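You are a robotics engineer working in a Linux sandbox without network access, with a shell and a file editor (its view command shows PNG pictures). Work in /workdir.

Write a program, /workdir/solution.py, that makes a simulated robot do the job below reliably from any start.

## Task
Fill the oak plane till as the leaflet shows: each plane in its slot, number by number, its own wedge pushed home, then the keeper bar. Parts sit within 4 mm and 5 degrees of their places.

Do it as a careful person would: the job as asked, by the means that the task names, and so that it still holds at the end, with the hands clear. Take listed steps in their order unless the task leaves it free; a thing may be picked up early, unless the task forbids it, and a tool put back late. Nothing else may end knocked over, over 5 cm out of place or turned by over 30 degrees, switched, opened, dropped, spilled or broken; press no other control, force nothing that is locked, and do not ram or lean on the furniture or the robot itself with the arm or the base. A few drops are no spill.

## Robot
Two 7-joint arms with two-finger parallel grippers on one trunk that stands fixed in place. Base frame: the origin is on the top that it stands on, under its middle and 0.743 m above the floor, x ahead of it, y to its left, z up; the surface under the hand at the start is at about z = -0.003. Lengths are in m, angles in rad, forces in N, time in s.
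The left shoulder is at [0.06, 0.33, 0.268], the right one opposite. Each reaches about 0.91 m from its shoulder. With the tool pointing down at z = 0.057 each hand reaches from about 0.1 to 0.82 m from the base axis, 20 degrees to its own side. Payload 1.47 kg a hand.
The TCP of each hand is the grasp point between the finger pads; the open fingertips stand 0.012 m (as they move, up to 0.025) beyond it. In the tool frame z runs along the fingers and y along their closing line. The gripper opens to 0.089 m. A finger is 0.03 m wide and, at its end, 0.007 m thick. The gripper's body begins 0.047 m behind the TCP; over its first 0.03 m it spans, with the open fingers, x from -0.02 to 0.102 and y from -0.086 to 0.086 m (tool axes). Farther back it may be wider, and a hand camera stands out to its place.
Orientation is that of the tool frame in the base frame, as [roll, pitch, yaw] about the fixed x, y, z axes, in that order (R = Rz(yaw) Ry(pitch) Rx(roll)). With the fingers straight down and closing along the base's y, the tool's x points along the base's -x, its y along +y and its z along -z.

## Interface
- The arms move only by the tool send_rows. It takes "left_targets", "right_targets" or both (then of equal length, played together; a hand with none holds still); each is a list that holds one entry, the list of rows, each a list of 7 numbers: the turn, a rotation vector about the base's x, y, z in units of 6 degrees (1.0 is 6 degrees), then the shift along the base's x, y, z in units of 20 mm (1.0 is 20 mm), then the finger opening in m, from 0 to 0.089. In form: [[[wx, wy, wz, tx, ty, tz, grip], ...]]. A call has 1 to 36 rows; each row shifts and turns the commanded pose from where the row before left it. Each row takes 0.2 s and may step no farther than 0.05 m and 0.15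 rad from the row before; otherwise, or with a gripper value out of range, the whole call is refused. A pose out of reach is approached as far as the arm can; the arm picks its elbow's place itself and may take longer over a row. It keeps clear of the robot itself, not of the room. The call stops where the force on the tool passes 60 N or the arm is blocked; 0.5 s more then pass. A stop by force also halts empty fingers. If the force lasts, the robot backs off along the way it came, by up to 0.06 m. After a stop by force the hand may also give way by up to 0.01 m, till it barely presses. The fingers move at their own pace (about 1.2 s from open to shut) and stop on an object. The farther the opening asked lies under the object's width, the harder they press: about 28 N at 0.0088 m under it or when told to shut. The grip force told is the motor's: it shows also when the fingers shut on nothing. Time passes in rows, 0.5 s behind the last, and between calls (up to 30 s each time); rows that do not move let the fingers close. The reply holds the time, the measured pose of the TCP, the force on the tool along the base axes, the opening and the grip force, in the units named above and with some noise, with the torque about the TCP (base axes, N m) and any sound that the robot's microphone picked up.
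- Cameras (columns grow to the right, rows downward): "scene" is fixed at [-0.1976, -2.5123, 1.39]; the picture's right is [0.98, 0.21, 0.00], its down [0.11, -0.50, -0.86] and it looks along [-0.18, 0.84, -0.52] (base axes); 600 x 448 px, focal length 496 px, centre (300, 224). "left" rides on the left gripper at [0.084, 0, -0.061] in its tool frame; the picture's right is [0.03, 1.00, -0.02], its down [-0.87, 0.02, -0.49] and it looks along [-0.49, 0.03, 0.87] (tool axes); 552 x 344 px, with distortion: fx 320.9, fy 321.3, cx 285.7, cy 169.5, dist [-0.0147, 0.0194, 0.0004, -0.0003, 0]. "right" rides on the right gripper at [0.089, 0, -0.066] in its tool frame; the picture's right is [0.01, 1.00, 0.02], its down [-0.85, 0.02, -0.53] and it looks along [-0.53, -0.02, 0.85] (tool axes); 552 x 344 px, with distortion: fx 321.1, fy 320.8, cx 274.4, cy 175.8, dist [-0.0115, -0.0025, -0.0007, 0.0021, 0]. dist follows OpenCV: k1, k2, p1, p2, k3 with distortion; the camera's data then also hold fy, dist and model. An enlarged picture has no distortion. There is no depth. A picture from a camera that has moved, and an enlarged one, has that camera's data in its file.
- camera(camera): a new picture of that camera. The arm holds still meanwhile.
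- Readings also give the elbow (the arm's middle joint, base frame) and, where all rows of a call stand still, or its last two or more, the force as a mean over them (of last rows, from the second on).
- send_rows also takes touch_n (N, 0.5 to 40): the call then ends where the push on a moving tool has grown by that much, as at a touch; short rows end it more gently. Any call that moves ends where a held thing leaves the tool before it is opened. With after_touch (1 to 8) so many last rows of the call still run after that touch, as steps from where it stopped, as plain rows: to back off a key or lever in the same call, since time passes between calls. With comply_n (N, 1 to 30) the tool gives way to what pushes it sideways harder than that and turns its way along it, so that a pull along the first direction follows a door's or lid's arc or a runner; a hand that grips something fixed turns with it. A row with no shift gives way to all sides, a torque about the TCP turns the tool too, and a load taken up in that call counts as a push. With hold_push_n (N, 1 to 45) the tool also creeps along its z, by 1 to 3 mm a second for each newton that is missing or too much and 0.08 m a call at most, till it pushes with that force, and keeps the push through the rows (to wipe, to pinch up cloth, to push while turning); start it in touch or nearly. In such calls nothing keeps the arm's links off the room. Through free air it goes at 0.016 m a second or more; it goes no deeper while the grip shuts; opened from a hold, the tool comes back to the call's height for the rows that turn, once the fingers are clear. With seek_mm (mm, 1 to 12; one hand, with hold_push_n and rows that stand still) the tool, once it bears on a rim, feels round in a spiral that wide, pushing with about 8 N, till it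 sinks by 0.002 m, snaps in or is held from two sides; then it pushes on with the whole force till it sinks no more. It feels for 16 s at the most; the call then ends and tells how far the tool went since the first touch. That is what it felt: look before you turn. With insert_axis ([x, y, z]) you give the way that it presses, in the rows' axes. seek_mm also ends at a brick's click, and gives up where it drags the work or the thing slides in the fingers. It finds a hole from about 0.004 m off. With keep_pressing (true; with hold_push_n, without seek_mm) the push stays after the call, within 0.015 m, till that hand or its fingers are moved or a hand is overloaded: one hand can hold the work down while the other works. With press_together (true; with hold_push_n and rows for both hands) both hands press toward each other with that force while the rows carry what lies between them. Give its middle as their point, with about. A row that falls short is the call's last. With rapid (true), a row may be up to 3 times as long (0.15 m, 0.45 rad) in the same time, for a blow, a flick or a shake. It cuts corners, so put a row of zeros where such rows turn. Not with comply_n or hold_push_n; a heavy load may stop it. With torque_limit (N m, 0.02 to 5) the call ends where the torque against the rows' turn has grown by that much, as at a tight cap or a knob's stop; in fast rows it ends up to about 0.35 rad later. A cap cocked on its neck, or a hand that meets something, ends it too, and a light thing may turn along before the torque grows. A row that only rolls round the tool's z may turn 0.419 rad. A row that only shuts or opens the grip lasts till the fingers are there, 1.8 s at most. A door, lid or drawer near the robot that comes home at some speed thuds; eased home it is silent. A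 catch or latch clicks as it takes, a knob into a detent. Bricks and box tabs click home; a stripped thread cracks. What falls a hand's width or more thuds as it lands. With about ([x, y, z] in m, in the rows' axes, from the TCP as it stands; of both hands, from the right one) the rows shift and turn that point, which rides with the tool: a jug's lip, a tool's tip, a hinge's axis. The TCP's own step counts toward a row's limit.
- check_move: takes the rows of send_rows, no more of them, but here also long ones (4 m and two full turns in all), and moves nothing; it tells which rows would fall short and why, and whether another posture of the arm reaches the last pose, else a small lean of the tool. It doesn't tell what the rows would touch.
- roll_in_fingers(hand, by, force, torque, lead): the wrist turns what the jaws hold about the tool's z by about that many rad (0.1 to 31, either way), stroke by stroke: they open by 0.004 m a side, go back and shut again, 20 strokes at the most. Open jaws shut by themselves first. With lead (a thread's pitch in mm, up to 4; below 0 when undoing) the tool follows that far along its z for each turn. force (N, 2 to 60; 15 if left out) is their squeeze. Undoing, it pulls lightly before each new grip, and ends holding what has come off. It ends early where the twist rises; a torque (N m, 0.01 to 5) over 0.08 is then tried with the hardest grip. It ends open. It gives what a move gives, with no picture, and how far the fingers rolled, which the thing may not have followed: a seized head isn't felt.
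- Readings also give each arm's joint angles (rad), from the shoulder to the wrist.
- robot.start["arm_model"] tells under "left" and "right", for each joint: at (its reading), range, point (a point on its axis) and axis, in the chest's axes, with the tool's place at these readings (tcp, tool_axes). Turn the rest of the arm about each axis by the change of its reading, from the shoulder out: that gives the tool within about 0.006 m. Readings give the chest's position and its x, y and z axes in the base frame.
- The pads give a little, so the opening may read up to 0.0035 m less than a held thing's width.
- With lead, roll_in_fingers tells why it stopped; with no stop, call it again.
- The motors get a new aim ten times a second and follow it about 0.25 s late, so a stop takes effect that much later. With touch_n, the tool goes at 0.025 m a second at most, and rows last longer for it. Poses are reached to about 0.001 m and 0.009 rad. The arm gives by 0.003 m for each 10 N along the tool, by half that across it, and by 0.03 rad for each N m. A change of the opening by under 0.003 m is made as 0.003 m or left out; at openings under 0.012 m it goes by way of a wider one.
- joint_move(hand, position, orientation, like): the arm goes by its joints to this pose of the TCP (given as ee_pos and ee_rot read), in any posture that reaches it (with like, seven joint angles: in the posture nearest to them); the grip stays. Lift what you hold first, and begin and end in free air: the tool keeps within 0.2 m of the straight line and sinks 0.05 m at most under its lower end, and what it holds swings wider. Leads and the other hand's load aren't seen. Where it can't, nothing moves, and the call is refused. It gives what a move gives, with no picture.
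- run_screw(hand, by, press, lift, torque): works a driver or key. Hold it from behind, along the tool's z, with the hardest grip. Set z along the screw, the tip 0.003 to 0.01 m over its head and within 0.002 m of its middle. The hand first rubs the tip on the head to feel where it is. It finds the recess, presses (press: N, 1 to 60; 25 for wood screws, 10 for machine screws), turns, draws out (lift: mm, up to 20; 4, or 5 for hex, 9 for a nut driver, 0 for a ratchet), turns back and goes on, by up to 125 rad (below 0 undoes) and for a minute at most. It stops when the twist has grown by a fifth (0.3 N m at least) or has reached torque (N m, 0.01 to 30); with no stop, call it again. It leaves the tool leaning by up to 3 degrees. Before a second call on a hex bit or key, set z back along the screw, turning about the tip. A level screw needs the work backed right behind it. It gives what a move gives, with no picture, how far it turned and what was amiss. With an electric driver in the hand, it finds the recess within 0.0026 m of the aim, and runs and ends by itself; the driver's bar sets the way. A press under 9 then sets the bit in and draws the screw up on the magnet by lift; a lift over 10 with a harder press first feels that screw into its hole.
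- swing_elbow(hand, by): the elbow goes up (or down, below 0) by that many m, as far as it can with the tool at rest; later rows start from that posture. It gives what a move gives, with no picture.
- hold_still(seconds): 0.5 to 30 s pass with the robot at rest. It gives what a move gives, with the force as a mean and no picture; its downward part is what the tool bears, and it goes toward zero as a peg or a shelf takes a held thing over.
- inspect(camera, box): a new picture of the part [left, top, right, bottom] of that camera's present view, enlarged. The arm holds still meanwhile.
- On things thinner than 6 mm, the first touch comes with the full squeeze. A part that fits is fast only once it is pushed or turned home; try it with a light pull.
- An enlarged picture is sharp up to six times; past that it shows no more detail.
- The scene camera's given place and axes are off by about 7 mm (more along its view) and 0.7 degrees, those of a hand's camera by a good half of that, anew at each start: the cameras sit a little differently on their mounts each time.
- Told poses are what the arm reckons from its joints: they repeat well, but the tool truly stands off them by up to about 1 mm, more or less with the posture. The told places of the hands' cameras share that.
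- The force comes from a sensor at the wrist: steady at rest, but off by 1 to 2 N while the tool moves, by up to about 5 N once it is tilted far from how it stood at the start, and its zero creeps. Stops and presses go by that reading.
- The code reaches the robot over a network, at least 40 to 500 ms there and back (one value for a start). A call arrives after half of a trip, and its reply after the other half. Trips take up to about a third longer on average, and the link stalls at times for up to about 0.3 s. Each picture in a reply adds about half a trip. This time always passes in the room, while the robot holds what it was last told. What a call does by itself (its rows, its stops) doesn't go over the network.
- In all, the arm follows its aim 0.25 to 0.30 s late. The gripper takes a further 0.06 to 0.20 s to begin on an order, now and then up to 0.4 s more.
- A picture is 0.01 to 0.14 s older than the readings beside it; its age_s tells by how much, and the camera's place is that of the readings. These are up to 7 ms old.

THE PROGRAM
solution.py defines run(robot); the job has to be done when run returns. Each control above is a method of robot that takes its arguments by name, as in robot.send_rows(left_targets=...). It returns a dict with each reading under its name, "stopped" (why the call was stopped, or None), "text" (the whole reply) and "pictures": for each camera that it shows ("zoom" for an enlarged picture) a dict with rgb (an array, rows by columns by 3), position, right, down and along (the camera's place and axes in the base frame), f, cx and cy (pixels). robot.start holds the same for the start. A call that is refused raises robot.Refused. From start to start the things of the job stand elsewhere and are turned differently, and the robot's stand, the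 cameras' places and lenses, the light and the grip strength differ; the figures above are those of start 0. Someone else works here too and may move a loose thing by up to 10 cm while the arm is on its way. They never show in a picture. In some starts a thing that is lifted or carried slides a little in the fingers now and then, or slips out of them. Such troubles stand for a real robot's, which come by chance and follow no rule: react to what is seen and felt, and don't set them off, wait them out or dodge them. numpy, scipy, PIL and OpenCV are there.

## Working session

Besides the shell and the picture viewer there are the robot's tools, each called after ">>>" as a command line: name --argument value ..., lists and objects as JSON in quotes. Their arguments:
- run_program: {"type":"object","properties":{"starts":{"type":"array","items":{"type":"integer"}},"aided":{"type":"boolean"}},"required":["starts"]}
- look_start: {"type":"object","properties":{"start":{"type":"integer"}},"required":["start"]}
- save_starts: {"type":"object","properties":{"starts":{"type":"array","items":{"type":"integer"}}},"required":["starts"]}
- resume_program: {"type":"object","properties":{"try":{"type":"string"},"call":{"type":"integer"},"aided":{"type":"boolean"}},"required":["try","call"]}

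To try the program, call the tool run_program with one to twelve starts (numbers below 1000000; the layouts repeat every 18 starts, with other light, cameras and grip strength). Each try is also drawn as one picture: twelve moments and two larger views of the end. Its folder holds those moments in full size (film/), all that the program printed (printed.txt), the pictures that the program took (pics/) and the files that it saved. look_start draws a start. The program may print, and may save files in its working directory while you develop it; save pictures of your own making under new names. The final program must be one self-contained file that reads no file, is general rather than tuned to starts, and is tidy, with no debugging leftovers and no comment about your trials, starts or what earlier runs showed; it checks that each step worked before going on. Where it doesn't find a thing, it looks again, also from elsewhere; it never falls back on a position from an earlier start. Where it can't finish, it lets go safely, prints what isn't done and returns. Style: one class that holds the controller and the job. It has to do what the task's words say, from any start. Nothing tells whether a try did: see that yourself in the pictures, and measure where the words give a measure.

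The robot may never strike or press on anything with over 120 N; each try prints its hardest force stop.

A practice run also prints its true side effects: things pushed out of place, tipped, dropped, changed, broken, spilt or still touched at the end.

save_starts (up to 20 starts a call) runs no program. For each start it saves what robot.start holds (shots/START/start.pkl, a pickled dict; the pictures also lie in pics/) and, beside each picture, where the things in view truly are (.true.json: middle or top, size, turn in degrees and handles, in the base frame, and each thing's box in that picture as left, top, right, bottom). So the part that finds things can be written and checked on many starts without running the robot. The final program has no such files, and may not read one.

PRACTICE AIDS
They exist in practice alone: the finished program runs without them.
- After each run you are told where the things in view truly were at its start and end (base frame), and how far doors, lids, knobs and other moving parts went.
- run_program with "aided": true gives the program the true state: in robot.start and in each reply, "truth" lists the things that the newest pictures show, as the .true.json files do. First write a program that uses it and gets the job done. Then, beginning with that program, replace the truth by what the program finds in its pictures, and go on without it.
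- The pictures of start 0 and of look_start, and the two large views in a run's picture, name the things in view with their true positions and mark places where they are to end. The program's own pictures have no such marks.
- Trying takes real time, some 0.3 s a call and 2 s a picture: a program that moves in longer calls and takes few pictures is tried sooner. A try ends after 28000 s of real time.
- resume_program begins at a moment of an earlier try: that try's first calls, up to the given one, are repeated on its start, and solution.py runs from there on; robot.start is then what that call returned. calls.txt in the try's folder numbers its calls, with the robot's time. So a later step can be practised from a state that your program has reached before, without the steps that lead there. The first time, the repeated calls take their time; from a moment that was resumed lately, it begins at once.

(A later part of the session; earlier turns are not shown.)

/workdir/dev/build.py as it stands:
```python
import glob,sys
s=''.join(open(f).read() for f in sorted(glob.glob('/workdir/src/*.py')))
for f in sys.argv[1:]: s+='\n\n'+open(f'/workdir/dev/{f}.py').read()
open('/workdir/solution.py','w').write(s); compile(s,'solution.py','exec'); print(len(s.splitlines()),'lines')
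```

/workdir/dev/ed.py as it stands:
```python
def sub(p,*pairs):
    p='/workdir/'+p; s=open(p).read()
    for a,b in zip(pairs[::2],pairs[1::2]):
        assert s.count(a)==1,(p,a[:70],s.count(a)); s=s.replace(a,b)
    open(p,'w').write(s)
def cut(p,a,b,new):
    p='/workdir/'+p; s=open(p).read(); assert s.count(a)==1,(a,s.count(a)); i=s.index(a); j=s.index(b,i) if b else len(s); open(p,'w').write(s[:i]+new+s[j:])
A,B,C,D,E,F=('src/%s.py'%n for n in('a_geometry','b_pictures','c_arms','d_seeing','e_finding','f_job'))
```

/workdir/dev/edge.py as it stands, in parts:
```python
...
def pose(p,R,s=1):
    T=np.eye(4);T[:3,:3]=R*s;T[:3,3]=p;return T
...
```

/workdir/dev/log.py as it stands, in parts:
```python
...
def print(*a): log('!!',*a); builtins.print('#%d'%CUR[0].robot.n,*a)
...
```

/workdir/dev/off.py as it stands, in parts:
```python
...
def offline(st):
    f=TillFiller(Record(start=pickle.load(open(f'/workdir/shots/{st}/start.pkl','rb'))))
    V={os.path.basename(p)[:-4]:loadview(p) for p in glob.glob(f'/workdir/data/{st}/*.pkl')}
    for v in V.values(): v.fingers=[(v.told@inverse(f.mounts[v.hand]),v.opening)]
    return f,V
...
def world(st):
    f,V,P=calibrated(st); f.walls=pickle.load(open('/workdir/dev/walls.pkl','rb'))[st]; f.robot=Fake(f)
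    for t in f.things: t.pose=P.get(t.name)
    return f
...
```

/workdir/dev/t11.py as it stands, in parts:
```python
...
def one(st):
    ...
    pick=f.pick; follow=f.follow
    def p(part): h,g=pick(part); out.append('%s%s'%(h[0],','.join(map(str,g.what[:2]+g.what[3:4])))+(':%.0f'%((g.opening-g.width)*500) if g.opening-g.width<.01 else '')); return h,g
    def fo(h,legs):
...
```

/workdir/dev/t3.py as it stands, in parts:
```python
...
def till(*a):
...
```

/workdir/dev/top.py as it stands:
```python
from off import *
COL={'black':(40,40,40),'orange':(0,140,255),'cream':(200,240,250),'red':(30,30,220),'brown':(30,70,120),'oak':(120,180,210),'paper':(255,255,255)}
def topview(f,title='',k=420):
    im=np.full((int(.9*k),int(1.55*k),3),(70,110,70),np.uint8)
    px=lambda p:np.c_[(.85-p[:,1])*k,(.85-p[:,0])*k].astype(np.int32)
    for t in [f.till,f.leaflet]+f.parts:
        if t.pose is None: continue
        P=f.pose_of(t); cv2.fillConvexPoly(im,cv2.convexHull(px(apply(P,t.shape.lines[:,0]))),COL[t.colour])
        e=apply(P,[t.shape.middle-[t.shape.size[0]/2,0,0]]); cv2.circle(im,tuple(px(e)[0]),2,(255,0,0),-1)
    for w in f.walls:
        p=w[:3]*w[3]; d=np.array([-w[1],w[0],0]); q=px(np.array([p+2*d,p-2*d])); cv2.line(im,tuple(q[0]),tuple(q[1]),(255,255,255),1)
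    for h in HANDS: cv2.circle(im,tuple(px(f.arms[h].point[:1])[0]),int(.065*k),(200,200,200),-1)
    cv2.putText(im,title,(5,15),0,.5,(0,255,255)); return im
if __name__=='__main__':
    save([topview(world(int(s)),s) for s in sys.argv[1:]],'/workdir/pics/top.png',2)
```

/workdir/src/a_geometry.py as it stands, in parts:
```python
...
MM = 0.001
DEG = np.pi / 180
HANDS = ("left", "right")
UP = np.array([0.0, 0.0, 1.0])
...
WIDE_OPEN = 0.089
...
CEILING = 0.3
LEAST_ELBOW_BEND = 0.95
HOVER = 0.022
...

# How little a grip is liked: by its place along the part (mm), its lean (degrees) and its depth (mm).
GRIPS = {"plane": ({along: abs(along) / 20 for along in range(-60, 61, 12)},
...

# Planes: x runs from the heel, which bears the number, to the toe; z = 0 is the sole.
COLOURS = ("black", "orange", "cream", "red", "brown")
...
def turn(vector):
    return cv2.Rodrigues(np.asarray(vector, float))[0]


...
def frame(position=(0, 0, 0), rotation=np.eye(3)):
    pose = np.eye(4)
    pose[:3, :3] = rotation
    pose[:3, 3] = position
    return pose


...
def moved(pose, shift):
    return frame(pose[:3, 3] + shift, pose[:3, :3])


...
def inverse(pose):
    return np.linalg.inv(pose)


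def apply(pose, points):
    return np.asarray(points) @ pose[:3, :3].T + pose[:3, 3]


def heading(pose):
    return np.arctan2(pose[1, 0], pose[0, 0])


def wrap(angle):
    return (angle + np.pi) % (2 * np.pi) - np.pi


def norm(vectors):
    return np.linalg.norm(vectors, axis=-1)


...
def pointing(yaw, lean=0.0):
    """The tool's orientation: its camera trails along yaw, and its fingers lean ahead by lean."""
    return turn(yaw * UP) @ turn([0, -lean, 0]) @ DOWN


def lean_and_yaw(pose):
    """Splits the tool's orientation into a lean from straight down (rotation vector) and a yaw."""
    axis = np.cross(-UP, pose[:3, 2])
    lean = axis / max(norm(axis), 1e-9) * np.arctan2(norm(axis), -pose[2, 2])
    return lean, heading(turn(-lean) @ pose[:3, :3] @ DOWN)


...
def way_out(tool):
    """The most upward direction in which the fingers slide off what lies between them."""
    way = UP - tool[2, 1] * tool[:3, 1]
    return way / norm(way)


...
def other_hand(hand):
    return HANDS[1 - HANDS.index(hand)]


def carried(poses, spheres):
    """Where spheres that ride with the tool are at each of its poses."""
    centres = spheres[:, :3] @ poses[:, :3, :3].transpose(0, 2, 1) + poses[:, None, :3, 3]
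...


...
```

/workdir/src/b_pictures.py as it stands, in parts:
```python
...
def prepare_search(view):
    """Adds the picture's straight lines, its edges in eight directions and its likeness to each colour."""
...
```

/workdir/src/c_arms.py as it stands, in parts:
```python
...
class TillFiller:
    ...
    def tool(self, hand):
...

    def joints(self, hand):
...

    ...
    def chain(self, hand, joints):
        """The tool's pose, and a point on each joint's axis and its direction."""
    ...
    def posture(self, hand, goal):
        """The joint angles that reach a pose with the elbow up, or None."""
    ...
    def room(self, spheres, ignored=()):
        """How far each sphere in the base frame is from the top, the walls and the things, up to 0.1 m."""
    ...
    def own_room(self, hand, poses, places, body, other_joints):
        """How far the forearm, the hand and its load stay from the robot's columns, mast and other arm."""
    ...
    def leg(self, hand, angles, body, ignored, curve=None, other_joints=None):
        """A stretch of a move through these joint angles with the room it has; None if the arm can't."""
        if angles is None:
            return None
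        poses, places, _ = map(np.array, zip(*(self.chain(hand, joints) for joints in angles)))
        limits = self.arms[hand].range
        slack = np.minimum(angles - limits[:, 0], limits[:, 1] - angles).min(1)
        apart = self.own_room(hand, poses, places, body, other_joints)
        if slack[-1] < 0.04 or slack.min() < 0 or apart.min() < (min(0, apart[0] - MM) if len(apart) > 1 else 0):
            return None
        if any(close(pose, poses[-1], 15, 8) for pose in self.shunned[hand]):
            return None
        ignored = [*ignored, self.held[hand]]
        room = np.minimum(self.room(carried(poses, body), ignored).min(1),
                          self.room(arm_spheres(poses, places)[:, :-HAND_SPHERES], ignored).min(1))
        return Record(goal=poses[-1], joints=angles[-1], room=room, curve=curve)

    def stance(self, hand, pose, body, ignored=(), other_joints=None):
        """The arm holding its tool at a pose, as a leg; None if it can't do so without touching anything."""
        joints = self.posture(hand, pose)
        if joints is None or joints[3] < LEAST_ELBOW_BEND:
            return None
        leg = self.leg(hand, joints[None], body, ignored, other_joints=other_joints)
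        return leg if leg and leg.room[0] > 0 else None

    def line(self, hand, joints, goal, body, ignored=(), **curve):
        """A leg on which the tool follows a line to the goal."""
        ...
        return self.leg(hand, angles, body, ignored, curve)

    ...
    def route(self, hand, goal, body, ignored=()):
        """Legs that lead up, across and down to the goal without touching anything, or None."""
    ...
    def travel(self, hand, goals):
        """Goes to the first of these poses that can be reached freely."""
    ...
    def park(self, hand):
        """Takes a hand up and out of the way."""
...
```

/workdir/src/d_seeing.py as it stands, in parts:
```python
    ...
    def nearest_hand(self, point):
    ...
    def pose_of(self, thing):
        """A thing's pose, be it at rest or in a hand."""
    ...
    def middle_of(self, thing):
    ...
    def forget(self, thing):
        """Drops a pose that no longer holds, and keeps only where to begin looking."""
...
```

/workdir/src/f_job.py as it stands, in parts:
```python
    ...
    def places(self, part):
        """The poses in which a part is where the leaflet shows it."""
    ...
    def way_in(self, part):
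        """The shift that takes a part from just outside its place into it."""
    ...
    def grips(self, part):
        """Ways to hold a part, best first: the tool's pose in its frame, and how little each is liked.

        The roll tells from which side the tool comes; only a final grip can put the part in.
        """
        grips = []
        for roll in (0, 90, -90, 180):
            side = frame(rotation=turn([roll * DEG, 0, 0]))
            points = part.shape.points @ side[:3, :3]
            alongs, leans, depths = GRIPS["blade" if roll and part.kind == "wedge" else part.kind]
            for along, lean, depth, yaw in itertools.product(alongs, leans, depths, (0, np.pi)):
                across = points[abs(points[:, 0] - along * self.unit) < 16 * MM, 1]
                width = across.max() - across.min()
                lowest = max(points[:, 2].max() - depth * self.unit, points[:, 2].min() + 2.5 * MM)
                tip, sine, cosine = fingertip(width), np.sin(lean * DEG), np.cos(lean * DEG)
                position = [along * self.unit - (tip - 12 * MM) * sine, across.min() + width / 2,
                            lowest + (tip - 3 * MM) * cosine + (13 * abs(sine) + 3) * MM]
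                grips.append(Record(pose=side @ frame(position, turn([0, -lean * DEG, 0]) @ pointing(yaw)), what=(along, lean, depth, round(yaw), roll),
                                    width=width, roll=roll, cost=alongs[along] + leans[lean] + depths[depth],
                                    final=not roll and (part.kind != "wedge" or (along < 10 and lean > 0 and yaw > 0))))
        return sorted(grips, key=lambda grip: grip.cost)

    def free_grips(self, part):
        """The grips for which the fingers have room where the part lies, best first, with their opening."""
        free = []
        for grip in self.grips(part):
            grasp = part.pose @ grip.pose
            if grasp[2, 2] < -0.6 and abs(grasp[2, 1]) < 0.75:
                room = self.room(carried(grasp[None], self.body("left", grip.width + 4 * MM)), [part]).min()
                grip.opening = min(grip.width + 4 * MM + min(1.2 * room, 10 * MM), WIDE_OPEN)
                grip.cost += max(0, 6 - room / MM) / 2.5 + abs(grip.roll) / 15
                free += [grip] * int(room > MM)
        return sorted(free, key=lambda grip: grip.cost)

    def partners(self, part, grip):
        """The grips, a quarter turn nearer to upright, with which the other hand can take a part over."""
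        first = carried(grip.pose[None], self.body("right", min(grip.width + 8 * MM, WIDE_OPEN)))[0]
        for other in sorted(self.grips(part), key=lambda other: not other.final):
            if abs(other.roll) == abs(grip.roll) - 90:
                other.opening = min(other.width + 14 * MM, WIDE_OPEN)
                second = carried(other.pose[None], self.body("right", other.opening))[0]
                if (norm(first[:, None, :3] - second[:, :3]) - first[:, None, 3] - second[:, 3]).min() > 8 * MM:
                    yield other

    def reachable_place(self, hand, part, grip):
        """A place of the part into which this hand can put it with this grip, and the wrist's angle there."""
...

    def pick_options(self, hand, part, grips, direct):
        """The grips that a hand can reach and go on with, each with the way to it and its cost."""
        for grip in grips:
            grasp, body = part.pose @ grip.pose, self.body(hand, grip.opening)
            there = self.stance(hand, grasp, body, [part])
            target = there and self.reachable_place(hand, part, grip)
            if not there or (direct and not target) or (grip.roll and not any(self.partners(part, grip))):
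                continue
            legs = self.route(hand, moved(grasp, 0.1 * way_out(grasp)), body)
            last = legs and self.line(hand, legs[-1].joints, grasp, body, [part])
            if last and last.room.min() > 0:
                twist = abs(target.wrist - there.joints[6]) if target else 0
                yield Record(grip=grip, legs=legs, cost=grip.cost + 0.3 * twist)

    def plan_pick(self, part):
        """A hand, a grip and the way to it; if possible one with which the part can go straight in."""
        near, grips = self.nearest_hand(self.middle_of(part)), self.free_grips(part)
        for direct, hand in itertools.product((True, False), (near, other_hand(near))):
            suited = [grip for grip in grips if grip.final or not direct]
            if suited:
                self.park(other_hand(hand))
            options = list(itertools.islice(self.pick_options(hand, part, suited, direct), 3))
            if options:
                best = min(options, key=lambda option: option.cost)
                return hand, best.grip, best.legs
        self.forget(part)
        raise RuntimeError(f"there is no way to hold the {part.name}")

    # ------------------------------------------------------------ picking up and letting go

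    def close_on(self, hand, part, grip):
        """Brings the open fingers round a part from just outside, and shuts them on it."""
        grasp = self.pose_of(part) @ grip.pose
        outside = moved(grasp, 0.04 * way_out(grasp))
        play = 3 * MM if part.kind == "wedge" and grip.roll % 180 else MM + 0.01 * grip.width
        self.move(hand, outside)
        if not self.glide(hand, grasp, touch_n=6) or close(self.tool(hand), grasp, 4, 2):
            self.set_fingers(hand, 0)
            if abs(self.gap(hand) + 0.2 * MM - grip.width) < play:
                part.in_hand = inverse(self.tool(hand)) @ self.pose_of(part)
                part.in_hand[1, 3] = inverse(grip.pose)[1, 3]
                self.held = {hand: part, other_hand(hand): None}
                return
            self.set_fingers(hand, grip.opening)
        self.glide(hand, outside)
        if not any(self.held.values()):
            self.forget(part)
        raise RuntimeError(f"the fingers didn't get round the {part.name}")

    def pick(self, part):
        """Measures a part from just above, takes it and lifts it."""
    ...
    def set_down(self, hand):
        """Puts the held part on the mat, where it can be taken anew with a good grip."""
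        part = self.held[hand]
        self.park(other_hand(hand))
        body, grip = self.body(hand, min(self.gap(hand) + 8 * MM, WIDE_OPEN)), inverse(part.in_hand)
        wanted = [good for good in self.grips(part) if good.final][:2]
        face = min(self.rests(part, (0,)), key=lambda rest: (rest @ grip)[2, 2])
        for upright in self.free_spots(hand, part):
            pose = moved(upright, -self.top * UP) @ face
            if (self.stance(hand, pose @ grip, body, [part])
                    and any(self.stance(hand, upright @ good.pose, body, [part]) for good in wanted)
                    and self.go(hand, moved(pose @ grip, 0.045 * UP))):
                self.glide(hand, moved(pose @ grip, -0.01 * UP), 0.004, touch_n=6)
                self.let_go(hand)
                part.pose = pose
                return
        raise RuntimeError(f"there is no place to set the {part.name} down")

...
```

View /workdir/pics/top.png

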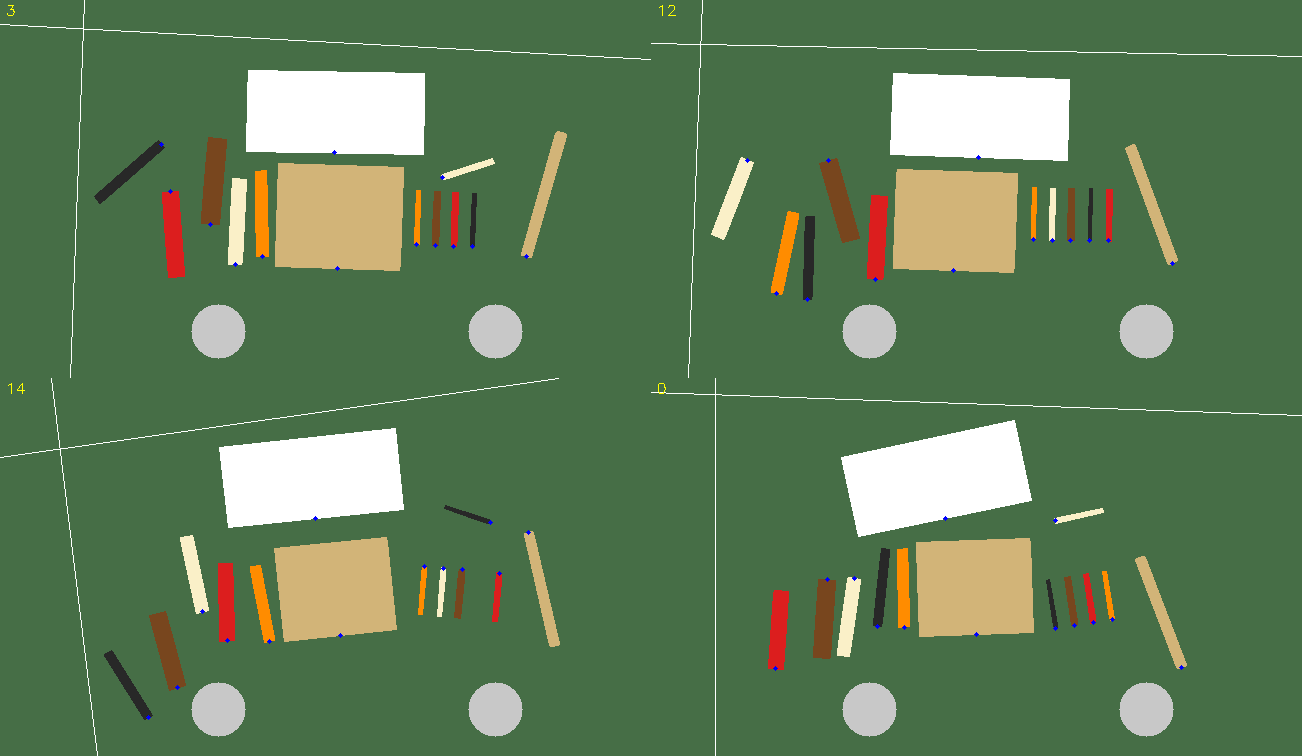

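```bash
cd /workdir/dev && cat > t17.py <<'EOF'
from off import *
st,idx=int(sys.argv[1]),int(sys.argv[2])
f=world(st); V=offline(st)[1]
for p in f.parts[:idx]: p.pose=f.places(p)[0]; p.done=True
part=f.parts[idx]
for h in HANDS: f.park(h)
G=f.free_grips(part); print(len(G),'free')
for g in G[:40]:
    grasp=part.pose@g.pose; o=[]
    for h in HANDS:
        body=f.body(h,g.opening); q=f.posture(h,grasp); s=f.stance(h,grasp,body,[part])
        r=f.room(carried(grasp[None],body),[part])[0]
        o.append('%s q4 %.2f room %.1f(%d) stance %d place %d route %d'%(h[0],q[3] if q is not None else -1,r.min()*1e3,r.argmin(),bool(s),bool(f.reachable_place(h,part,g)),bool(s and f.route(h,moved(grasp,.1*way_out(grasp)),body))))
    print(g.what,'%.1f'%((g.opening-g.width)*1e3),*o)
EOF
python3 t17.py 3 6
```

```text
0 free
```

```bash
cd /workdir/dev && cat > t18.py <<'EOF'
from off import *
st,idx=int(sys.argv[1]),int(sys.argv[2])
f=world(st); V=offline(st)[1]
for p in f.parts[:idx]: p.pose=f.places(p)[0]; p.done=True
part=f.parts[idx]; print(f.scale, (inverse(f.till.pose)@part.pose)[:3,3]*1e3/f.scale, (heading(part.pose)-heading(f.till.pose))/DEG)
for g in f.grips(part):
    if g.roll: continue
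    grasp=part.pose@g.pose; body=f.body('left',g.width+.004); r=f.room(carried(grasp[None],body),[part])[0]
    print(g.what,'%.1f'%(r.min()*1e3),body[r.argmin()]*1e3, apply(inverse(f.till.pose)@grasp,body[r.argmin(),:3])*1e3/f.scale)
EOF
python3 t18.py 3 6 | head -40; python3 - <<'EOF'
import sys; sys.path.insert(0,'/workdir/dev')
from off import *
for st in range(18):
    f=world(st)
    print(st,'%.2f'%f.scale,'till',f.till.pose[:2,3],'%.0f'%(heading(f.till.pose)/DEG),*['%s(%.0f,%.0f,%.0f)'%(w.colour[:2],*(apply(inverse(f.till.pose)@w.pose,[0,0,0])[:2]*1e3+[0,138*f.scale]),wrap(heading(w.pose)-heading(f.till.pose))/DEG) for w in sorted(f.wedges,key=lambda w:-w.pose[1,3])])
EOF
```

```text
1.0740439381611064 [ -44.28 -174.07    6.95] 1.1131941385122309e-14
(4, 50, 13, 0, 0) -2.3 [  0.    38.55 -75.    24.  ] [-102.95 -138.17   85.99]
(4, 50, 13, 3, 0) -2.3 [  0.   -38.55 -75.    24.  ] [-102.95 -138.17   85.99]
(4, 40, 13, 0, 0) -2.3 [  0.    38.55 -75.    24.  ] [ -92.87 -138.17   95.61]
(4, 40, 13, 3, 0) -2.3 [  0.   -38.55 -75.    24.  ] [ -92.87 -138.17   95.61]
(4, 30, 13, 0, 0) -2.3 [  0.    38.55 -75.    24.  ] [ -81.19 -138.17  102.9 ]
(4, 30, 13, 3, 0) -2.3 [  0.   -38.55 -75.    24.  ] [ -81.19 -138.17  102.9 ]
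(22, 50, 13, 0, 0) -2.3 [  0.    38.55 -75.    24.  ] [ -84.95 -138.17   85.99]
(22, 50, 13, 3, 0) -2.3 [  0.   -38.55 -75.    24.  ] [ -84.95 -138.17   85.99]
(4, 20, 13, 0, 0) -2.3 [  0.    38.55 -75.    24.  ] [ -68.26 -138.17  107.63]
(4, 20, 13, 3, 0) -2.3 [  0.   -38.55 -75.    24.  ] [ -68.26 -138.17  107.63]
(22, 40, 13, 0, 0) -2.3 [  0.    38.55 -75.    24.  ] [ -74.87 -138.17   95.61]
(22, 40, 13, 3, 0) -2.3 [  0.   -38.55 -75.    24.  ] [ -74.87 -138.17   95.61]
(4, 10, 13, 0, 0) -0.7 [  0.    38.55 -75.    24.  ] [ -54.49 -138.17  109.66]
(4, 10, 13, 3, 0) -0.7 [  0.   -38.55 -75.    24.  ] [ -54.49 -138.17  109.66]
(22, 30, 13, 0, 0) -2.3 [  0.    38.55 -75.    24.  ] [ -63.19 -138.17  102.9 ]
(22, 30, 13, 3, 0) -2.3 [  0.   -38.55 -75.    24.  ] [ -63.19 -138.17  102.9 ]
(4, 0, 13, 0, 0) -1.5 [  0.    38.55 -75.    24.  ] [ -40.28 -138.17  108.93]
(4, 0, 13, 3, 0) -1.5 [  0.   -38.55 -75.    24.  ] [ -40.28 -138.17  108.93]
(22, 20, 13, 0, 0) -2.3 [  0.    38.55 -75.    24.  ] [ -50.26 -138.17  107.63]
(22, 20, 13, 3, 0) -2.3 [  0.   -38.55 -75.    24.  ] [ -50.26 -138.17  107.63]
(4, -10, 13, 0, 0) -0.7 [  0.    38.55 -75.    24.  ] [ -26.08 -138.17  109.66]
(4, -10, 13, 3, 0) -0.7 [  0.   -38.55 -75.    24.  ] [ -26.08 -138.17  109.66]
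(22, 10, 13, 0, 0) -0.7 [  0.    38.55 -75.    24.  ] [ -36.49 -138.17  109.66]
(22, 10, 13, 3, 0) -0.7 [  0.   -38.55 -75.    24.  ] [ -36.49 -138.17  109.66]
(4, -20, 13, 0, 0) -2.3 [  0.    38.55 -75.    24.  ] [ -12.31 -138.17  107.63]
(4, -20, 13, 3, 0) -2.3 [  0.   -38.55 -75.    24.  ] [ -12.31 -138.17  107.63]
(22, 0, 13, 0, 0) -1.5 [  0.    38.55 -75.    24.  ] [ -22.28 -138.17  108.93]
(22, 0, 13, 3, 0) -1.5 [  0.   -38.55 -75.    24.  ] [ -22.28 -138.17  108.93]
(4, -30, 13, 0, 0) -2.3 [  0.    38.55 -75.    24.  ] [   0.62 -138.17  102.9 ]
(4, -30, 13, 3, 0) -2.3 [  0.   -38.55 -75.    24.  ] [   0.62 -138.17  102.9 ]
(22, -10, 13, 0, 0) -0.7 [  0.    38.55 -75.    24.  ] [  -8.08 -138.17  109.66]
(22, -10, 13, 3, 0) -0.7 [  0.   -38.55 -75.    24.  ] [  -8.08 -138.17  109.66]
(4, -40, 13, 0, 0) -5.7 [   0.   20. -100.   40.] [  27.26 -155.45  113.44]
(4, -40, 13, 3, 0) -5.7 [   0.  -20. -100.   40.] [  27.26 -155.45  113.44]
(22, -20, 13, 0, 0) -2.3 [  0.    38.55 -75.    24.  ] [   5.69 -138.17  107.63]
(22, -20, 13, 3, 0) -2.3 [  0.   -38.55 -75.    24.  ] [   5.69 -138.17  107.63]
(22, -30, 13, 0, 0) -3.1 [   0.   20. -100.   40.] [  30.26 -155.45  123.06]
(22, -30, 13, 3, 0) -3.1 [   0.  -20. -100.   40.] [  30.26 -155.45  123.06]
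(22, -40, 13, 0, 0) -13.4 [   0.   20. -100.   40.] [  45.26 -155.45  113.44]
0 0.98 till [0.35 0.08] 2 bl(-92,-53,7) cr(154,-72,-80) br(-87,-99,7) re(-83,-143,7) or(-77,-188,7)
1 0.96 till [0.34 0.07] -4 bl(-33,-45,-4) br(-36,-88,-4) cr(-39,-129,-4) or(-42,-171,-4) re(-45,-213,-4)
2 0.93 till [0.32 0.07] 6 or(-81,-42,-7) bl(126,-94,-103) br(-87,-86,-7) re(-93,-130,-7) cr(-103,-216,-7)
3 1.07 till [0.33 0.04] -2 or(-48,-39,0) br(-48,-83,0) cr(106,-105,-70) re(-48,-127,0) bl(-49,-171,0)
4 0.97 till [0.34 0.18] -5 or(-84,-64,-161) br(-71,-104,-161) re(114,-120,-81) bl(-44,-184,-161) cr(-30,-224,-161)
5 1.08 till [0.31 0.01] 3 or(103,-72,-91) br(-48,-85,0) re(-48,-126,0) bl(-48,-167,0) cr(89,-215,-19)
6 0.97 till [ 0.32 -0.08] 1 or(-134,-68,18) br(-123,-105,18) re(-110,-142,18) bl(-99,-179,18) cr(-87,-216,18)
7 0.97 till [0.35 0.09] 0 or(100,-104,55) br(-77,-117,10) re(-70,-157,10) bl(-63,-196,10) cr(91,-234,73)
8 0.99 till [0.32 0.02] 1 or(-93,-43,-3) br(181,-61,-107) re(-99,-130,-3) bl(-102,-173,-3) cr(-103,-216,-3)
9 0.99 till [0.33 0.02] 0 or(-72,-47,-2) br(-74,-88,-2) re(-76,-128,-2) bl(-77,-169,-2) cr(-79,-209,-2)
10 0.93 till [0.36 0.01] 6 or(-69,-46,-7) br(-74,-85,-7) cr(115,-143,94) re(-79,-125,-7) bl(-84,-163,-7)
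11 1.06 till [0.29 0.05] 3 or(-71,-68,9) br(99,-89,-73) re(-57,-153,9) bl(-50,-196,9) cr(-43,-238,9)
12 1.04 till [0.32 0.12] -2 or(-27,-43,1) cr(-26,-88,1) br(-26,-133,1) bl(-24,-178,1) re(-24,-223,1)
13 1.08 till [ 0.34 -0.01] -5 or(-77,-72,12) re(-69,-113,12) cr(118,-135,-94) br(-61,-152,12) bl(-52,-193,12)
14 0.97 till [0.35 0.05] 6 or(22,-81,169) cr(13,-125,169) br(4,-168,169) bl(124,-240,65) re(-13,-256,169)
15 1.06 till [0.33 0.02] 5 or(-88,-58,4) br(-85,-99,4) re(-83,-141,4) cr(72,-176,74) bl(-81,-182,4)
16 1.06 till [0.31 0.24] 7 or(-125,-59,8) br(-120,-101,8) bl(164,-176,-7) re(-114,-144,8) cr(64,-303,28)
17 1.04 till [0.29 0.  ] -6 or(-45,-43,-0) br(-44,-87,-0) re(-45,-132,-0) bl(133,-190,42) cr(-44,-219,-0)
```

```bash
cd /workdir/dev && cat > t19.py <<'EOF'
from off import *
st,idx=int(sys.argv[1]),int(sys.argv[2])
f=world(st); V=offline(st)[1]; f.overviews=[prepare_search(V[n]) for n in('r0','r1','r2','r3','l0','l1')]
f.measure=lambda *a:None; f.measure_in_hand=lambda *a:None; f.shoot=lambda *a:None
for p in f.parts[:idx]: p.pose=f.places(p)[0]; p.done=True
part=f.parts[idx]; f.robot.width=part.shape.size[1]
h,g=f.pick(part); print(h,g.what,f.joints(h),f.tool(h)[:3,3])
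print(f.arms[h].range.T)
leg=f.leg
def L(hand,angles,body,ignored,curve=None,other_joints=None):
    r=leg(hand,angles,body,ignored,curve,other_joints)
    if angles is None: print('  no track',curve)
    else:
        poses, places, _ = map(np.array, zip(*(f.chain(hand, joints) for joints in angles)))
        ap=f.own_room(hand,poses,places,body,other_joints)
        print('  leg',curve,len(angles),poses[-1][:3,3],angles[-1],'apart %.0f %.0f'%(ap[0]*1e3,ap.min()*1e3),r and 'room %.0f %.0f %.0f'%(r.room[0]*1e3,r.room.min()*1e3,r.room[-1]*1e3))
    return r
t=f.reachable_place(h,part,g)
f.leg=L
if t: f.travel(h,[moved(t.place,HOVER*UP-f.way_in(part))@inverse(part.in_hand)])
else: f.set_down(h)
EOF
python3 t19.py 12 9 2>&1 | cut -c1-170 | head -40; python3 t19.py 14 8 2>&1 | cut -c1-170 | awk 'NR<12 || NR%40==0' | head -40
```

```text
right (4, 30, 13, 3, 0) [ 0.53 -0.51  0.25  3.08 -0.97  0.3   1.69] [ 0.29 -0.15  0.08]
[[-3.05 -2.02 -3.05 -0.05 -3.05 -1.66 -3.05]
 [ 3.05  2.06  3.05  3.16  3.05  3.11  3.05]]
  leg None 1 [0.26 0.03 0.23] [0.86 0.01 0.   2.03 0.34 1.39 0.79] apart 163 163 room 26 26 26
  leg {} 10 [ 0.29 -0.15  0.21] [ 0.92 -0.95  0.02  2.94 -0.53  0.9   1.23] apart 3 -1 None
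  leg {} 12 [ 0.29 -0.15  0.24] [ 0.94 -0.97  0.01  2.88 -0.5   0.98  1.2 ] apart 3 -1 None
  leg {} 13 [ 0.29 -0.15  0.26] [ 0.95 -0.98  0.02  2.82 -0.48  1.05  1.17] apart 3 -1 None
  leg {} 15 [ 0.29 -0.15  0.29] [ 0.96 -0.99  0.02  2.74 -0.46  1.13  1.13] apart 3 -1 None
  leg {} 16 [ 0.29 -0.15  0.3 ] [ 0.96 -0.98  0.02  2.71 -0.46  1.15  1.12] apart 3 -1 None
  leg {} 10 [ 0.29 -0.15  0.21] [ 0.92 -0.95  0.02  2.94 -0.53  0.9   1.23] apart 3 -1 None
  leg {} 12 [ 0.29 -0.15  0.24] [ 0.94 -0.97  0.01  2.88 -0.5   0.98  1.2 ] apart 3 -1 None
  leg {} 13 [ 0.29 -0.15  0.26] [ 0.95 -0.98  0.02  2.82 -0.48  1.05  1.17] apart 3 -1 None
  leg {} 15 [ 0.29 -0.15  0.29] [ 0.96 -0.99  0.02  2.74 -0.46  1.13  1.13] apart 3 -1 None
  leg {} 16 [ 0.29 -0.15  0.3 ] [ 0.96 -0.98  0.02  2.71 -0.46  1.15  1.12] apart 3 -1 None
Traceback (most recent call last):
  File "/workdir/dev/t19.py", line 20, in <module>
    if t: f.travel(h,[moved(t.place,HOVER*UP-f.way_in(part))@inverse(part.in_hand)])
          ~~~~~~~~^^^^^^^^^^^^^^^^^^^^^^^^^^^^^^^^^^^^^^^^^^^^^^^^^^^^^^^^^^^^^^^^^^
  File "<string>", line 898, in travel
RuntimeError: the right arm has no free way
right (4, 50, 13, 0, 0) [-0.05  0.47  0.    1.96  0.03  1.58  0.02] [ 0.38 -0.34  0.08]
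[[-3.05 -2.02 -3.05 -0.05 -3.05 -1.66 -3.05]
 [ 3.05  2.06  3.05  3.16  3.05  3.11  3.05]]
  leg None 1 [ 0.46 -0.33  0.03] [-0.39  0.43  0.    2.24  0.91  1.11  0.49] apart 156 156 room -7 -7 -7
  leg None 1 [ 0.46 -0.23  0.03] [ 0.6   0.54  0.    2.05 -0.73  1.25 -0.48] apart 166 166 room -9 -9 -9
  leg None 1 [ 0.46 -0.29  0.03] [-0.29  0.4   0.    2.3   1.    1.06  0.49] apart 153 153 room -24 -24 -24
  leg None 1 [ 0.46 -0.19  0.03] [ 0.67  0.6   0.    1.95 -0.67  1.31 -0.48] apart 166 166 room -27 -27 -27
  leg None 1 [ 0.55 -0.25  0.03] [ 0.26  1.11  0.    0.98 -0.21  1.9  -0.24] apart 171 171 room -7 -7 -7
  leg None 1 [ 0.53 -0.23  0.03] [ 0.43  0.87  0.    1.44 -0.46  1.6  -0.44] apart 169 169 room -41 -41 -41
  leg None 1 [ 0.47 -0.33  0.03] [-0.33  0.29  0.    2.49  1.45  0.86  0.48] apart 129 129 room -24 -24 -24
  leg None 1 [ 0.45 -0.31  0.03] [-0.11  0.13  0.    2.72  2.3   0.66  0.28] apart 89 89 room -7 -7 -7
  leg None 1 [ 0.18 -0.11  0.03] [ 1.28  0.38  0.    2.3  -0.23  1.32 -0.13] apart 96 96 room -7 -7 -7
```

```bash
cd /workdir/dev && cat > e1.py <<'EOF'
from ed import *
sub(C,'''apart.min() < (min(0, apart[0] - MM) if len(apart) > 1 else 0):''','''apart.min() < min(0, apart[0] - 5 * MM):''',
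'''return Record(goal=poses[-1], joints=angles[-1], room=room, curve=curve)''','''return Record(goal=poses[-1], joints=angles[-1], apart=apart[-1], room=room, curve=curve)''',
'''if joints is None or joints[3] < LEAST_ELBOW_BEND:''','''if joints is None or not ELBOW_BEND[0] < joints[3] < ELBOW_BEND[1]:''',
'''return leg if leg and leg.room[0] > 0 else None''','''return leg if leg and leg.room[0] > 0 and leg.apart > 0.01 else None''')
sub(A,'LEAST_ELBOW_BEND = 0.95','ELBOW_BEND = (0.95, 3.05)')
cut(F,'    def free_grips','    def partners','''    def free_grips(self, part):
        """The grips for which the fingers have room where the part lies, best first, with their opening.

        Beside something tall the hand may come in askew; the part rights itself as the fingers shut.
        """
        free = []
        for grip in self.grips(part):
            ways = []
            for askew in (0, 4, -4, 8, -8):
                entry = grip.pose @ frame(rotation=turn(askew * DEG * grip.pose[0, :3]))
                grasp = part.pose @ entry
                if grasp[2, 2] < -0.6 and abs(grasp[2, 1]) < 0.75 and all(cost for cost, *_ in ways):
                    room = self.room(carried(grasp[None], self.body("left", grip.width + 4 * MM)), [part]).min()
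                    ways += [(max(0, 6 - room / MM) / 2.5 + abs(askew) / 3, room, entry)] * int(room > MM)
            if ways:
                cost, room, grip.entry = min(ways, key=lambda way: way[0])
                grip.opening = min(grip.width + 4 * MM + min(1.2 * room, 10 * MM), WIDE_OPEN)
                grip.cost += cost + abs(grip.roll) / 15
                free.append(grip)
        return free

''')
cut(F,'    def pick_options','    # ------------------------------------------------------------ picking up','''    def pick_options(self, hand, part, grips, direct):
        """The grips that a hand can reach and go on with, about best first, each with its cost and the way to it.

        The tool should stand upright at the part's place or, if it is to set the part down, where that lies.
        """
        stand = self.places(part)[0] if direct else part.pose
        for cost, grip in sorted(((grip.cost + norm(lean_and_yaw(stand @ grip.pose)[0]) / (10 * DEG), grip)
                                  for grip in grips), key=lambda pair: pair[0]):
            grasp, body = part.pose @ grip.entry, self.body(hand, grip.opening)
            there = self.stance(hand, grasp, body, [part])
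            target = there and self.reachable_place(hand, part, grip)
            if not there or (direct and not target) or (grip.roll and not any(self.partners(part, grip))):
                continue
            legs = self.route(hand, moved(grasp, 0.1 * way_out(grasp)), body)
            last = legs and self.line(hand, legs[-1].joints, grasp, body, [part])
            if last and last.room.min() > 0:
                twist = abs(target.wrist - there.joints[6]) if target else 0
                yield Record(grip=grip, legs=legs, cost=cost + 0.3 * twist)

    def plan_pick(self, part):
        """A hand, a grip and the way to it; if possible one with which the part can go straight in."""
        near, grips = self.nearest_hand(self.middle_of(part)), self.free_grips(part)
        for direct, hand in itertools.product((True, False), (near, other_hand(near))):
            suited = [grip for grip in grips if grip.final or not direct]
            if suited:
                self.park(other_hand(hand))
            options = list(itertools.islice(self.pick_options(hand, part, suited, direct), 3))
            if options:
                best = min(options, key=lambda option: option.cost)
                return hand, best.grip, best.legs
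        self.forget(part)
        raise RuntimeError(f"there is no way to hold the {part.name}")

''')
sub(F,'''        grasp = self.pose_of(part) @ grip.pose
        outside''','''        grasp = self.pose_of(part) @ grip.entry
        outside''','''part.in_hand = inverse(self.tool(hand)) @ self.pose_of(part)
''','''part.in_hand = inverse(self.tool(hand)) @ grasp @ inverse(grip.pose)
''',
'''                grips.append(Record(pose=side @ frame(position, turn([0, -lean * DEG, 0]) @ pointing(yaw)), what=(along, lean, depth, round(yaw), roll),
                                    width=width, roll=roll, cost=alongs[along] + leans[lean] + depths[depth],
''','''                pose = side @ frame(position, turn([0, -lean * DEG, 0]) @ pointing(yaw))
                grips.append(Record(pose=pose, entry=pose, width=width, roll=roll, cost=alongs[along] + depths[depth], what=(along, lean, depth, round(yaw), roll),
''','''The grips for which the fingers have room where the part lies, best first, with their opening.''','''The grips for which the fingers have room where the part lies, with their opening.''',
'''        wanted = [good for good in self.grips(part) if good.final][:2]
''','''        wanted = [good for good in self.grips(part)
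                  if good.final and not good.cost and (self.places(part)[0] @ good.pose)[2, 2] < -0.96]
''')
cut(A,'# How little a grip is liked','# Planes: x runs','''# Grips: their places along the part and their depths (mm), each with how little it is liked, and their leans.
GRIPS = {"plane": ({along: abs(along) / 20 for along in range(-60, 61, 12)}, {24: 0, 18: 0.7, 13: 2.5}, range(-30, 31, 15)),
         "wedge": ({4: 0, 22: 2}, {13: 0}, range(-40, 51, 10)),
         "blade": ({40: 0, 55: 0.5, 70: 1.5}, {13: 0, 8: 2}, range(-45, 31, 15)),
         "keeper": ({along: abs(along) / 12 for along in range(-80, 81, 20)}, {18: 0, 9: 2}, range(-30, 31, 15))}

''')
sub(F,'alongs, leans, depths = GRIPS','alongs, depths, leans = GRIPS')
sub('dev/t11.py',"if g.opening-g.width<.01 else ''))","if g.opening-g.width<.01 else '')+'c'*(not np.allclose(g.entry,g.pose)))")
EOF
python3 e1.py && time python3 t11.py
```

```text
0 10s l0,0,3 15 | l0,0,3:4 12b | l-12,0,3:5 12b | l0,0,3 12b | l0,0,3 15 | r4,20,3 17 | l4,10,3 17 | r4,40,3c 17b | l4,10,3 17 | r4,10,3 17 | r0,-15,3 10H |
1 7s l0,-15,3 14 | l12,0,0 12 | l0,0,0 12L | l0,0,0 12 | l24,0,3 14 | r4,20,3 16 | l4,10,3 16 | l4,30,3 16 | r4,-10,0 9L r4,30,3 16 | r4,50,3 17 | r0,15,0 9 |
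2 9s l0,0,3 12L | l0,0,0 12L | l0,0,3 12 | l-12,0,0 12L | l0,0,3 12 | r4,50,3c 17 | r4,50,3 17 | r4,-10,0 10L r4,20,3 17 | l4,10,3 17 | r4,10,3 17 | r0,0,0 10b |
3 10s l0,0,0 15 | l0,0,0 12b | l0,0,3:5 12b | l0,0,0 12bL | l0,0,3 15 | r4,-10,0 10L r4,50,3 18 | r4,10,3:4c 18 | r4,20,3 18b | l4,10,3 18 | l4,20,3 18 | r0,0,3 10H |
4 7s l0,0,3 14L | l0,0,3 14 | l0,0,0 12bL {0.30,22,45} | l0,0,3 12b | l0,0,3 14 | l4,50,3 17 | r4,30,3 17L | r4,40,3 17L | r4,30,3 17 | r4,50,3 17L | r0,0,0 9 |
5 11s l0,0,3 15 | l0,0,0 15 | l12,0,3:3 12b | l0,0,3 12b | l0,0,3 15 | r4,-10,3 10 r4,10,3 18 | r4,10,3:5 18 | r4,30,3 18b | r4,-10,0 15H r4,10,3 18 | l4,10,3 18 | r0,0,0 10H |
6 14s l0,0,0:3 15 | l0,0,0 12b | l0,0,3 12b | r0,0,3 15 | l0,15,0 15 | r4,-20,0 10 r4,50,3 20H | r4,-30,3 10 r4,50,3 20H | r4,-10,3 10 r4,50,3 20H | r4,-20,0 10 r4,50,3 20H | r4,-30,3 10 r4,50,3 20H | r0,0,3 10b |
7 7s l-24,0,3 14 | l0,0,3 12 | l0,0,3 12b | l0,0,0 12bL | l0,0,3 14 | l4,10,3 16 | r4,50,3 17 | r4,50,3 17 | l4,10,3 16 | l4,20,3 16 | r0,0,3 9H |
8 9s l24,0,3:5 15 | l0,0,0 15 | l36,0,0 12b | l0,0,3 12b | l0,0,0:5 15 | r4,-20,3 10 r4,50,3 17 | l4,20,3 17 | r4,-20,3 10 r4,50,3 17 | r4,-20,0 10L r4,50,3 17 | r4,20,3 17 | r0,15,0 10 |
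9 11s l0,0,3 14 | l24,-15,3 12 | l0,0,0 12bL | l0,0,0 12b | l0,0,3 14 | r4,-10,0 9 r4,50,3 17 | l4,20,3 16 | r4,-10,3 9 r4,40,3 17 | r4,-10,0 9L r4,50,3 17b | l4,10,3 16 | r0,-15,3 9H |
10 11s l0,0,3:3 12 | <there is no way to hold the orange plane> | l0,0,0 12 | l24,0,3 12 | l0,0,0 12 | l4,10,3 16 | r4,20,3 17 | r4,50,3 17 | l4,10,3 16 | r4,10,3 16 | r0,0,3 12b |
11 11s l-36,0,0 14 | l0,0,0:4 14 | l0,0,3 14 | l0,-15,3 14 | l24,0,3 14 | r4,-10,3 9 r4,50,3 18b | l4,10,3 17 {0.28,-8,50} | r4,-10,0 9 r4,50,3 18b | r4,-10,3 9 r4,50,3 18b | r4,10,3 17 | r0,0,3 9H |
12 9s l12,0,3 14 | l0,0,3 14 | l0,0,3 12b | l12,0,3:3 12b | l0,0,0 14L | l4,20,3 17 | r4,50,3c 18 | r4,50,3 18 | l4,10,3 17 | r4,20,3 17 | r0,0,3 9H |
13 12s l0,0,3:3c 14 | l0,0,3 12b | l0,0,3 12b | l0,0,3 12b | l0,0,3 14 | r4,-10,0 9L r4,50,3:4 18b | r4,-10,0 9 r4,50,3:4 18b | r4,40,3:4 18 | r4,-10,0 9 r4,50,3 18b | r4,-10,3 9 r4,50,3 18 | r0,0,0 9H |
14 10s l24,0,3 12b | l0,0,0:5 12b | l0,0,3 12b | l0,0,3 12b | l0,-15,3 15 | r4,50,3 17 | r4,50,3 17 | r4,50,3 17 | r4,0,0 10 r4,50,3 17 | r4,40,3 17 | r0,0,0 10H |
15 11s l0,0,3 14 | l0,0,3 12b | l0,0,3 14 | l0,-15,3 14 | l0,0,0 14L | r4,-10,3 9 r4,50,3 18H | l4,10,3 17 | r4,50,3 18 | r4,-10,3 9 r4,50,3 18b | l4,10,3 17 | r0,0,3 14b |
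16 9s l0,0,3 14 | l12,0,0 12 {0.29,16,45} | l0,0,3 12b | l0,0,3 12b | l0,15,3 14 | l4,50,3 18 | l4,40,3 17 | r4,30,3 17b | r4,50,3 18 | r4,40,3 17 | r0,0,3 9H |
17 13s l0,0,0:3 14 | l0,0,3 14 | l0,0,3 12b | l0,0,0:3 14 | l0,0,3 14 | r4,50,3 17b | l4,10,3:4 17 | r4,-20,3 9 r4,50,3 17b | r4,-20,0 9 r4,50,3 17b | r4,-20,0 9L r4,50,3 17b | r0,-15,3 9H |
real	1m44.177s
user	3m14.788s
sys	0m1.067s
```

```bash
cd /workdir/dev && sed -i 's/grasp=part.pose@g.pose; o/grasp=part.pose@g.entry; o/; s/G=f.free_grips(part);/G=sorted(f.free_grips(part),key=lambda g:g.cost);/' t17.py && python3 t17.py 10 1 | head -20; python3 top.py 10 6 9 17
```

```text
189 free
(0, 0, 24, 0, 0) 14.0 l q4 -3.12 room 31.6(230) stance 0 place 0 route 0 r q4 -1.00 room 31.6(230) stance 0 place 0 route 0
(0, 15, 24, 0, 0) 14.0 l q4 -3.02 room 31.3(231) stance 0 place 0 route 0 r q4 -1.00 room 32.2(231) stance 0 place 0 route 0
(0, 15, 24, 3, 0) 14.0 l q4 -3.02 room 20.3(231) stance 0 place 0 route 0 r q4 -1.00 room 14.3(231) stance 0 place 0 route 0
(0, 30, 24, 3, 0) 14.0 l q4 -3.02 room 44.3(0) stance 0 place 0 route 0 r q4 -1.00 room 43.2(231) stance 0 place 0 route 0
(-12, 0, 24, 0, 0) 14.0 l q4 -3.10 room 42.2(230) stance 0 place 0 route 0 r q4 -1.00 room 42.2(230) stance 0 place 0 route 0
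(-12, 0, 24, 3, 0) 13.8 l q4 -3.10 room 8.1(231) stance 0 place 0 route 0 r q4 -1.00 room 0.5(231) stance 0 place 0 route 0
(-12, 15, 24, 0, 0) 14.0 l q4 -3.02 room 28.0(231) stance 0 place 0 route 0 r q4 -1.00 room 31.3(231) stance 0 place 0 route 0
(-12, 15, 24, 3, 0) 14.0 l q4 -3.02 room 30.8(231) stance 0 place 0 route 0 r q4 -1.00 room 24.8(231) stance 0 place 0 route 0
(-12, 30, 24, 3, 0) 14.0 l q4 -3.03 room 44.3(0) stance 0 place 0 route 0 r q4 -1.00 room 44.3(0) stance 0 place 0 route 0
(12, 0, 24, 0, 0) 14.0 l q4 -3.14 room 21.1(230) stance 0 place 0 route 0 r q4 -1.00 room 21.1(230) stance 0 place 0 route 0
(12, 15, 24, 0, 0) 14.0 l q4 -3.03 room 35.6(231) stance 0 place 0 route 0 r q4 -1.00 room 34.9(231) stance 0 place 0 route 0
(12, 15, 24, 3, 0) 14.0 l q4 -3.03 room 9.8(231) stance 0 place 0 route 0 r q4 -1.00 room 3.8(231) stance 0 place 0 route 0
(12, 30, 24, 3, 0) 14.0 l q4 -3.02 room 36.7(231) stance 0 place 0 route 0 r q4 -1.00 room 32.7(231) stance 0 place 0 route 0
(0, 0, 18, 0, 0) 14.0 l q4 -3.12 room 31.6(230) stance 0 place 1 route 0 r q4 -1.00 room 31.6(230) stance 0 place 1 route 0
(0, 15, 18, 0, 0) 14.0 l q4 -3.03 room 36.5(231) stance 0 place 1 route 0 r q4 -1.00 room 37.6(231) stance 0 place 1 route 0
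(0, 15, 18, 3, 0) 14.0 l q4 -3.03 room 20.3(231) stance 0 place 1 route 0 r q4 -1.00 room 14.3(231) stance 0 place 1 route 0
(0, 30, 18, 0, 0) 11.5 l q4 -3.02 room 6.3(231) stance 0 place 0 route 0 r q4 -1.00 room 7.1(231) stance 0 place 0 route 0
(0, 30, 18, 3, 0) 14.0 l q4 -3.02 room 47.2(231) stance 0 place 0 route 0 r q4 -1.00 room 43.2(231) stance 0 place 0 route 0
(-24, -15, 24, 0, 0) 12.8 l q4 3.06 room 7.3(229) stance 0 place 0 route 0 r q4 -1.00 room 7.3(229) stance 0 place 0 route 0
```

View /workdir/pics/top.png

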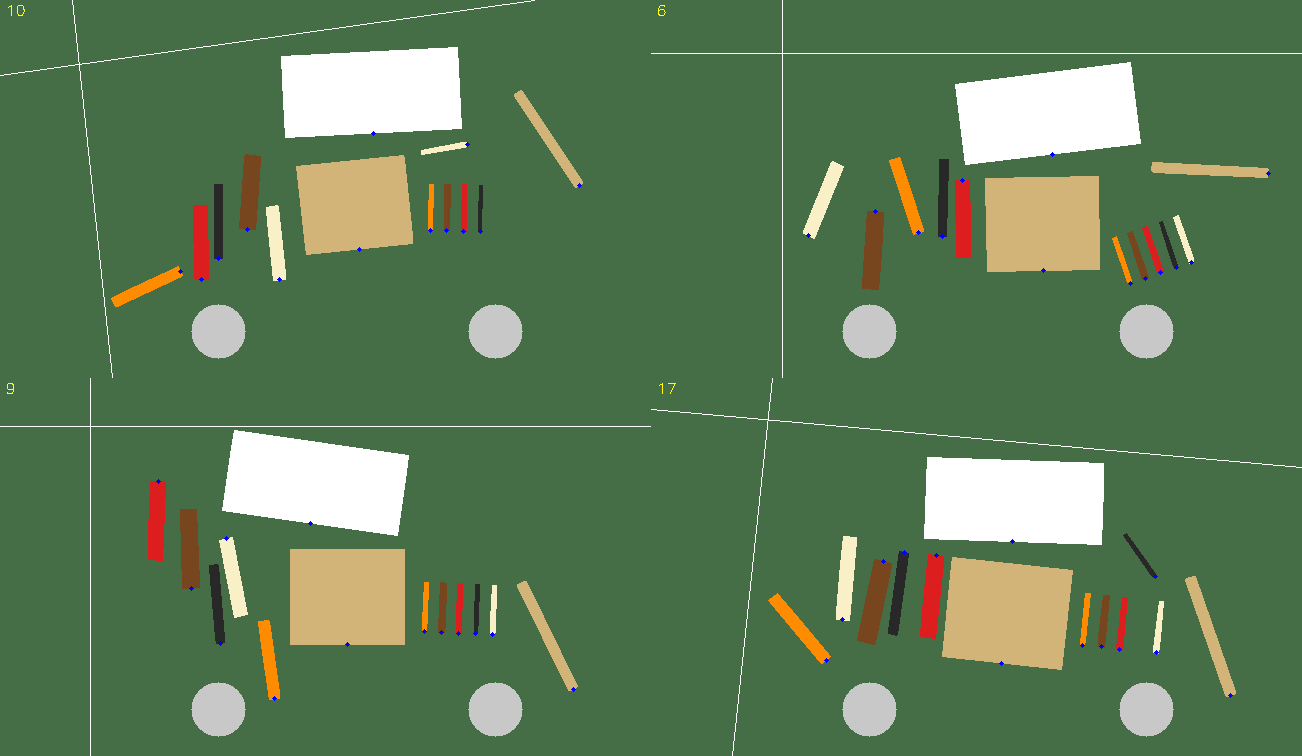

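```bash
cd /workdir/dev && cat > e1.py <<'EOF'
from ed import *
sub(C,'''if joints is None or not ELBOW_BEND[0] < joints[3] < ELBOW_BEND[1]:''','''if joints is None or joints[3] < LEAST_ELBOW_BEND:''','leg.apart > 0.01 else','leg.apart > 5 * MM else')
sub(A,'ELBOW_BEND = (0.95, 3.05)','LEAST_ELBOW_BEND = 0.95')
EOF
python3 e1.py && time python3 t11.py 10 12 9 17 && cd .. && python3 dev/build.py log
```

```text
10 10s l0,0,3:3 12 | l-24,-15,0 10H | l0,0,0 12 | l24,0,3 12 | l0,0,0 12 | l4,10,3 16 | r4,20,3 17 | r4,50,3 17 | l4,20,3 17 | r4,10,3 16 | r0,0,3 12b |
12 10s l12,0,3 14 | l0,0,3 14 | l0,0,3 12b | l12,0,3:3 12b | l0,0,0 14L | l4,20,3 17 | r4,50,3c 18 | r4,50,3 18 | l4,10,3 17 | r4,30,3 17 | r0,0,3 9H |
9 10s l0,0,3 14 | l12,-15,3 12 | l0,0,0 12bL | l0,0,0 12b | l0,0,3 14 | r4,-10,0 9 r4,50,3 17 | r4,10,3 16 | r4,-10,3 9 r4,30,3 17b | r4,-10,0 9L r4,50,3 17b | l4,10,3 16 | r0,-15,3 9H |
17 12s l0,0,0:3 14 | l0,0,3 14 | l0,0,3 12b | l0,0,0:3 14 | l0,0,3 14 | r4,50,3 17b | l4,10,3:4 17 | r4,-20,3 9 r4,30,3 17b | r4,-20,0 9 r4,50,3 17b | r4,-10,0 9L r4,50,3 17b | r0,-15,3 9H |
1796 lines
real	0m24.322s
user	0m45.449s
sys	0m0.308s
```

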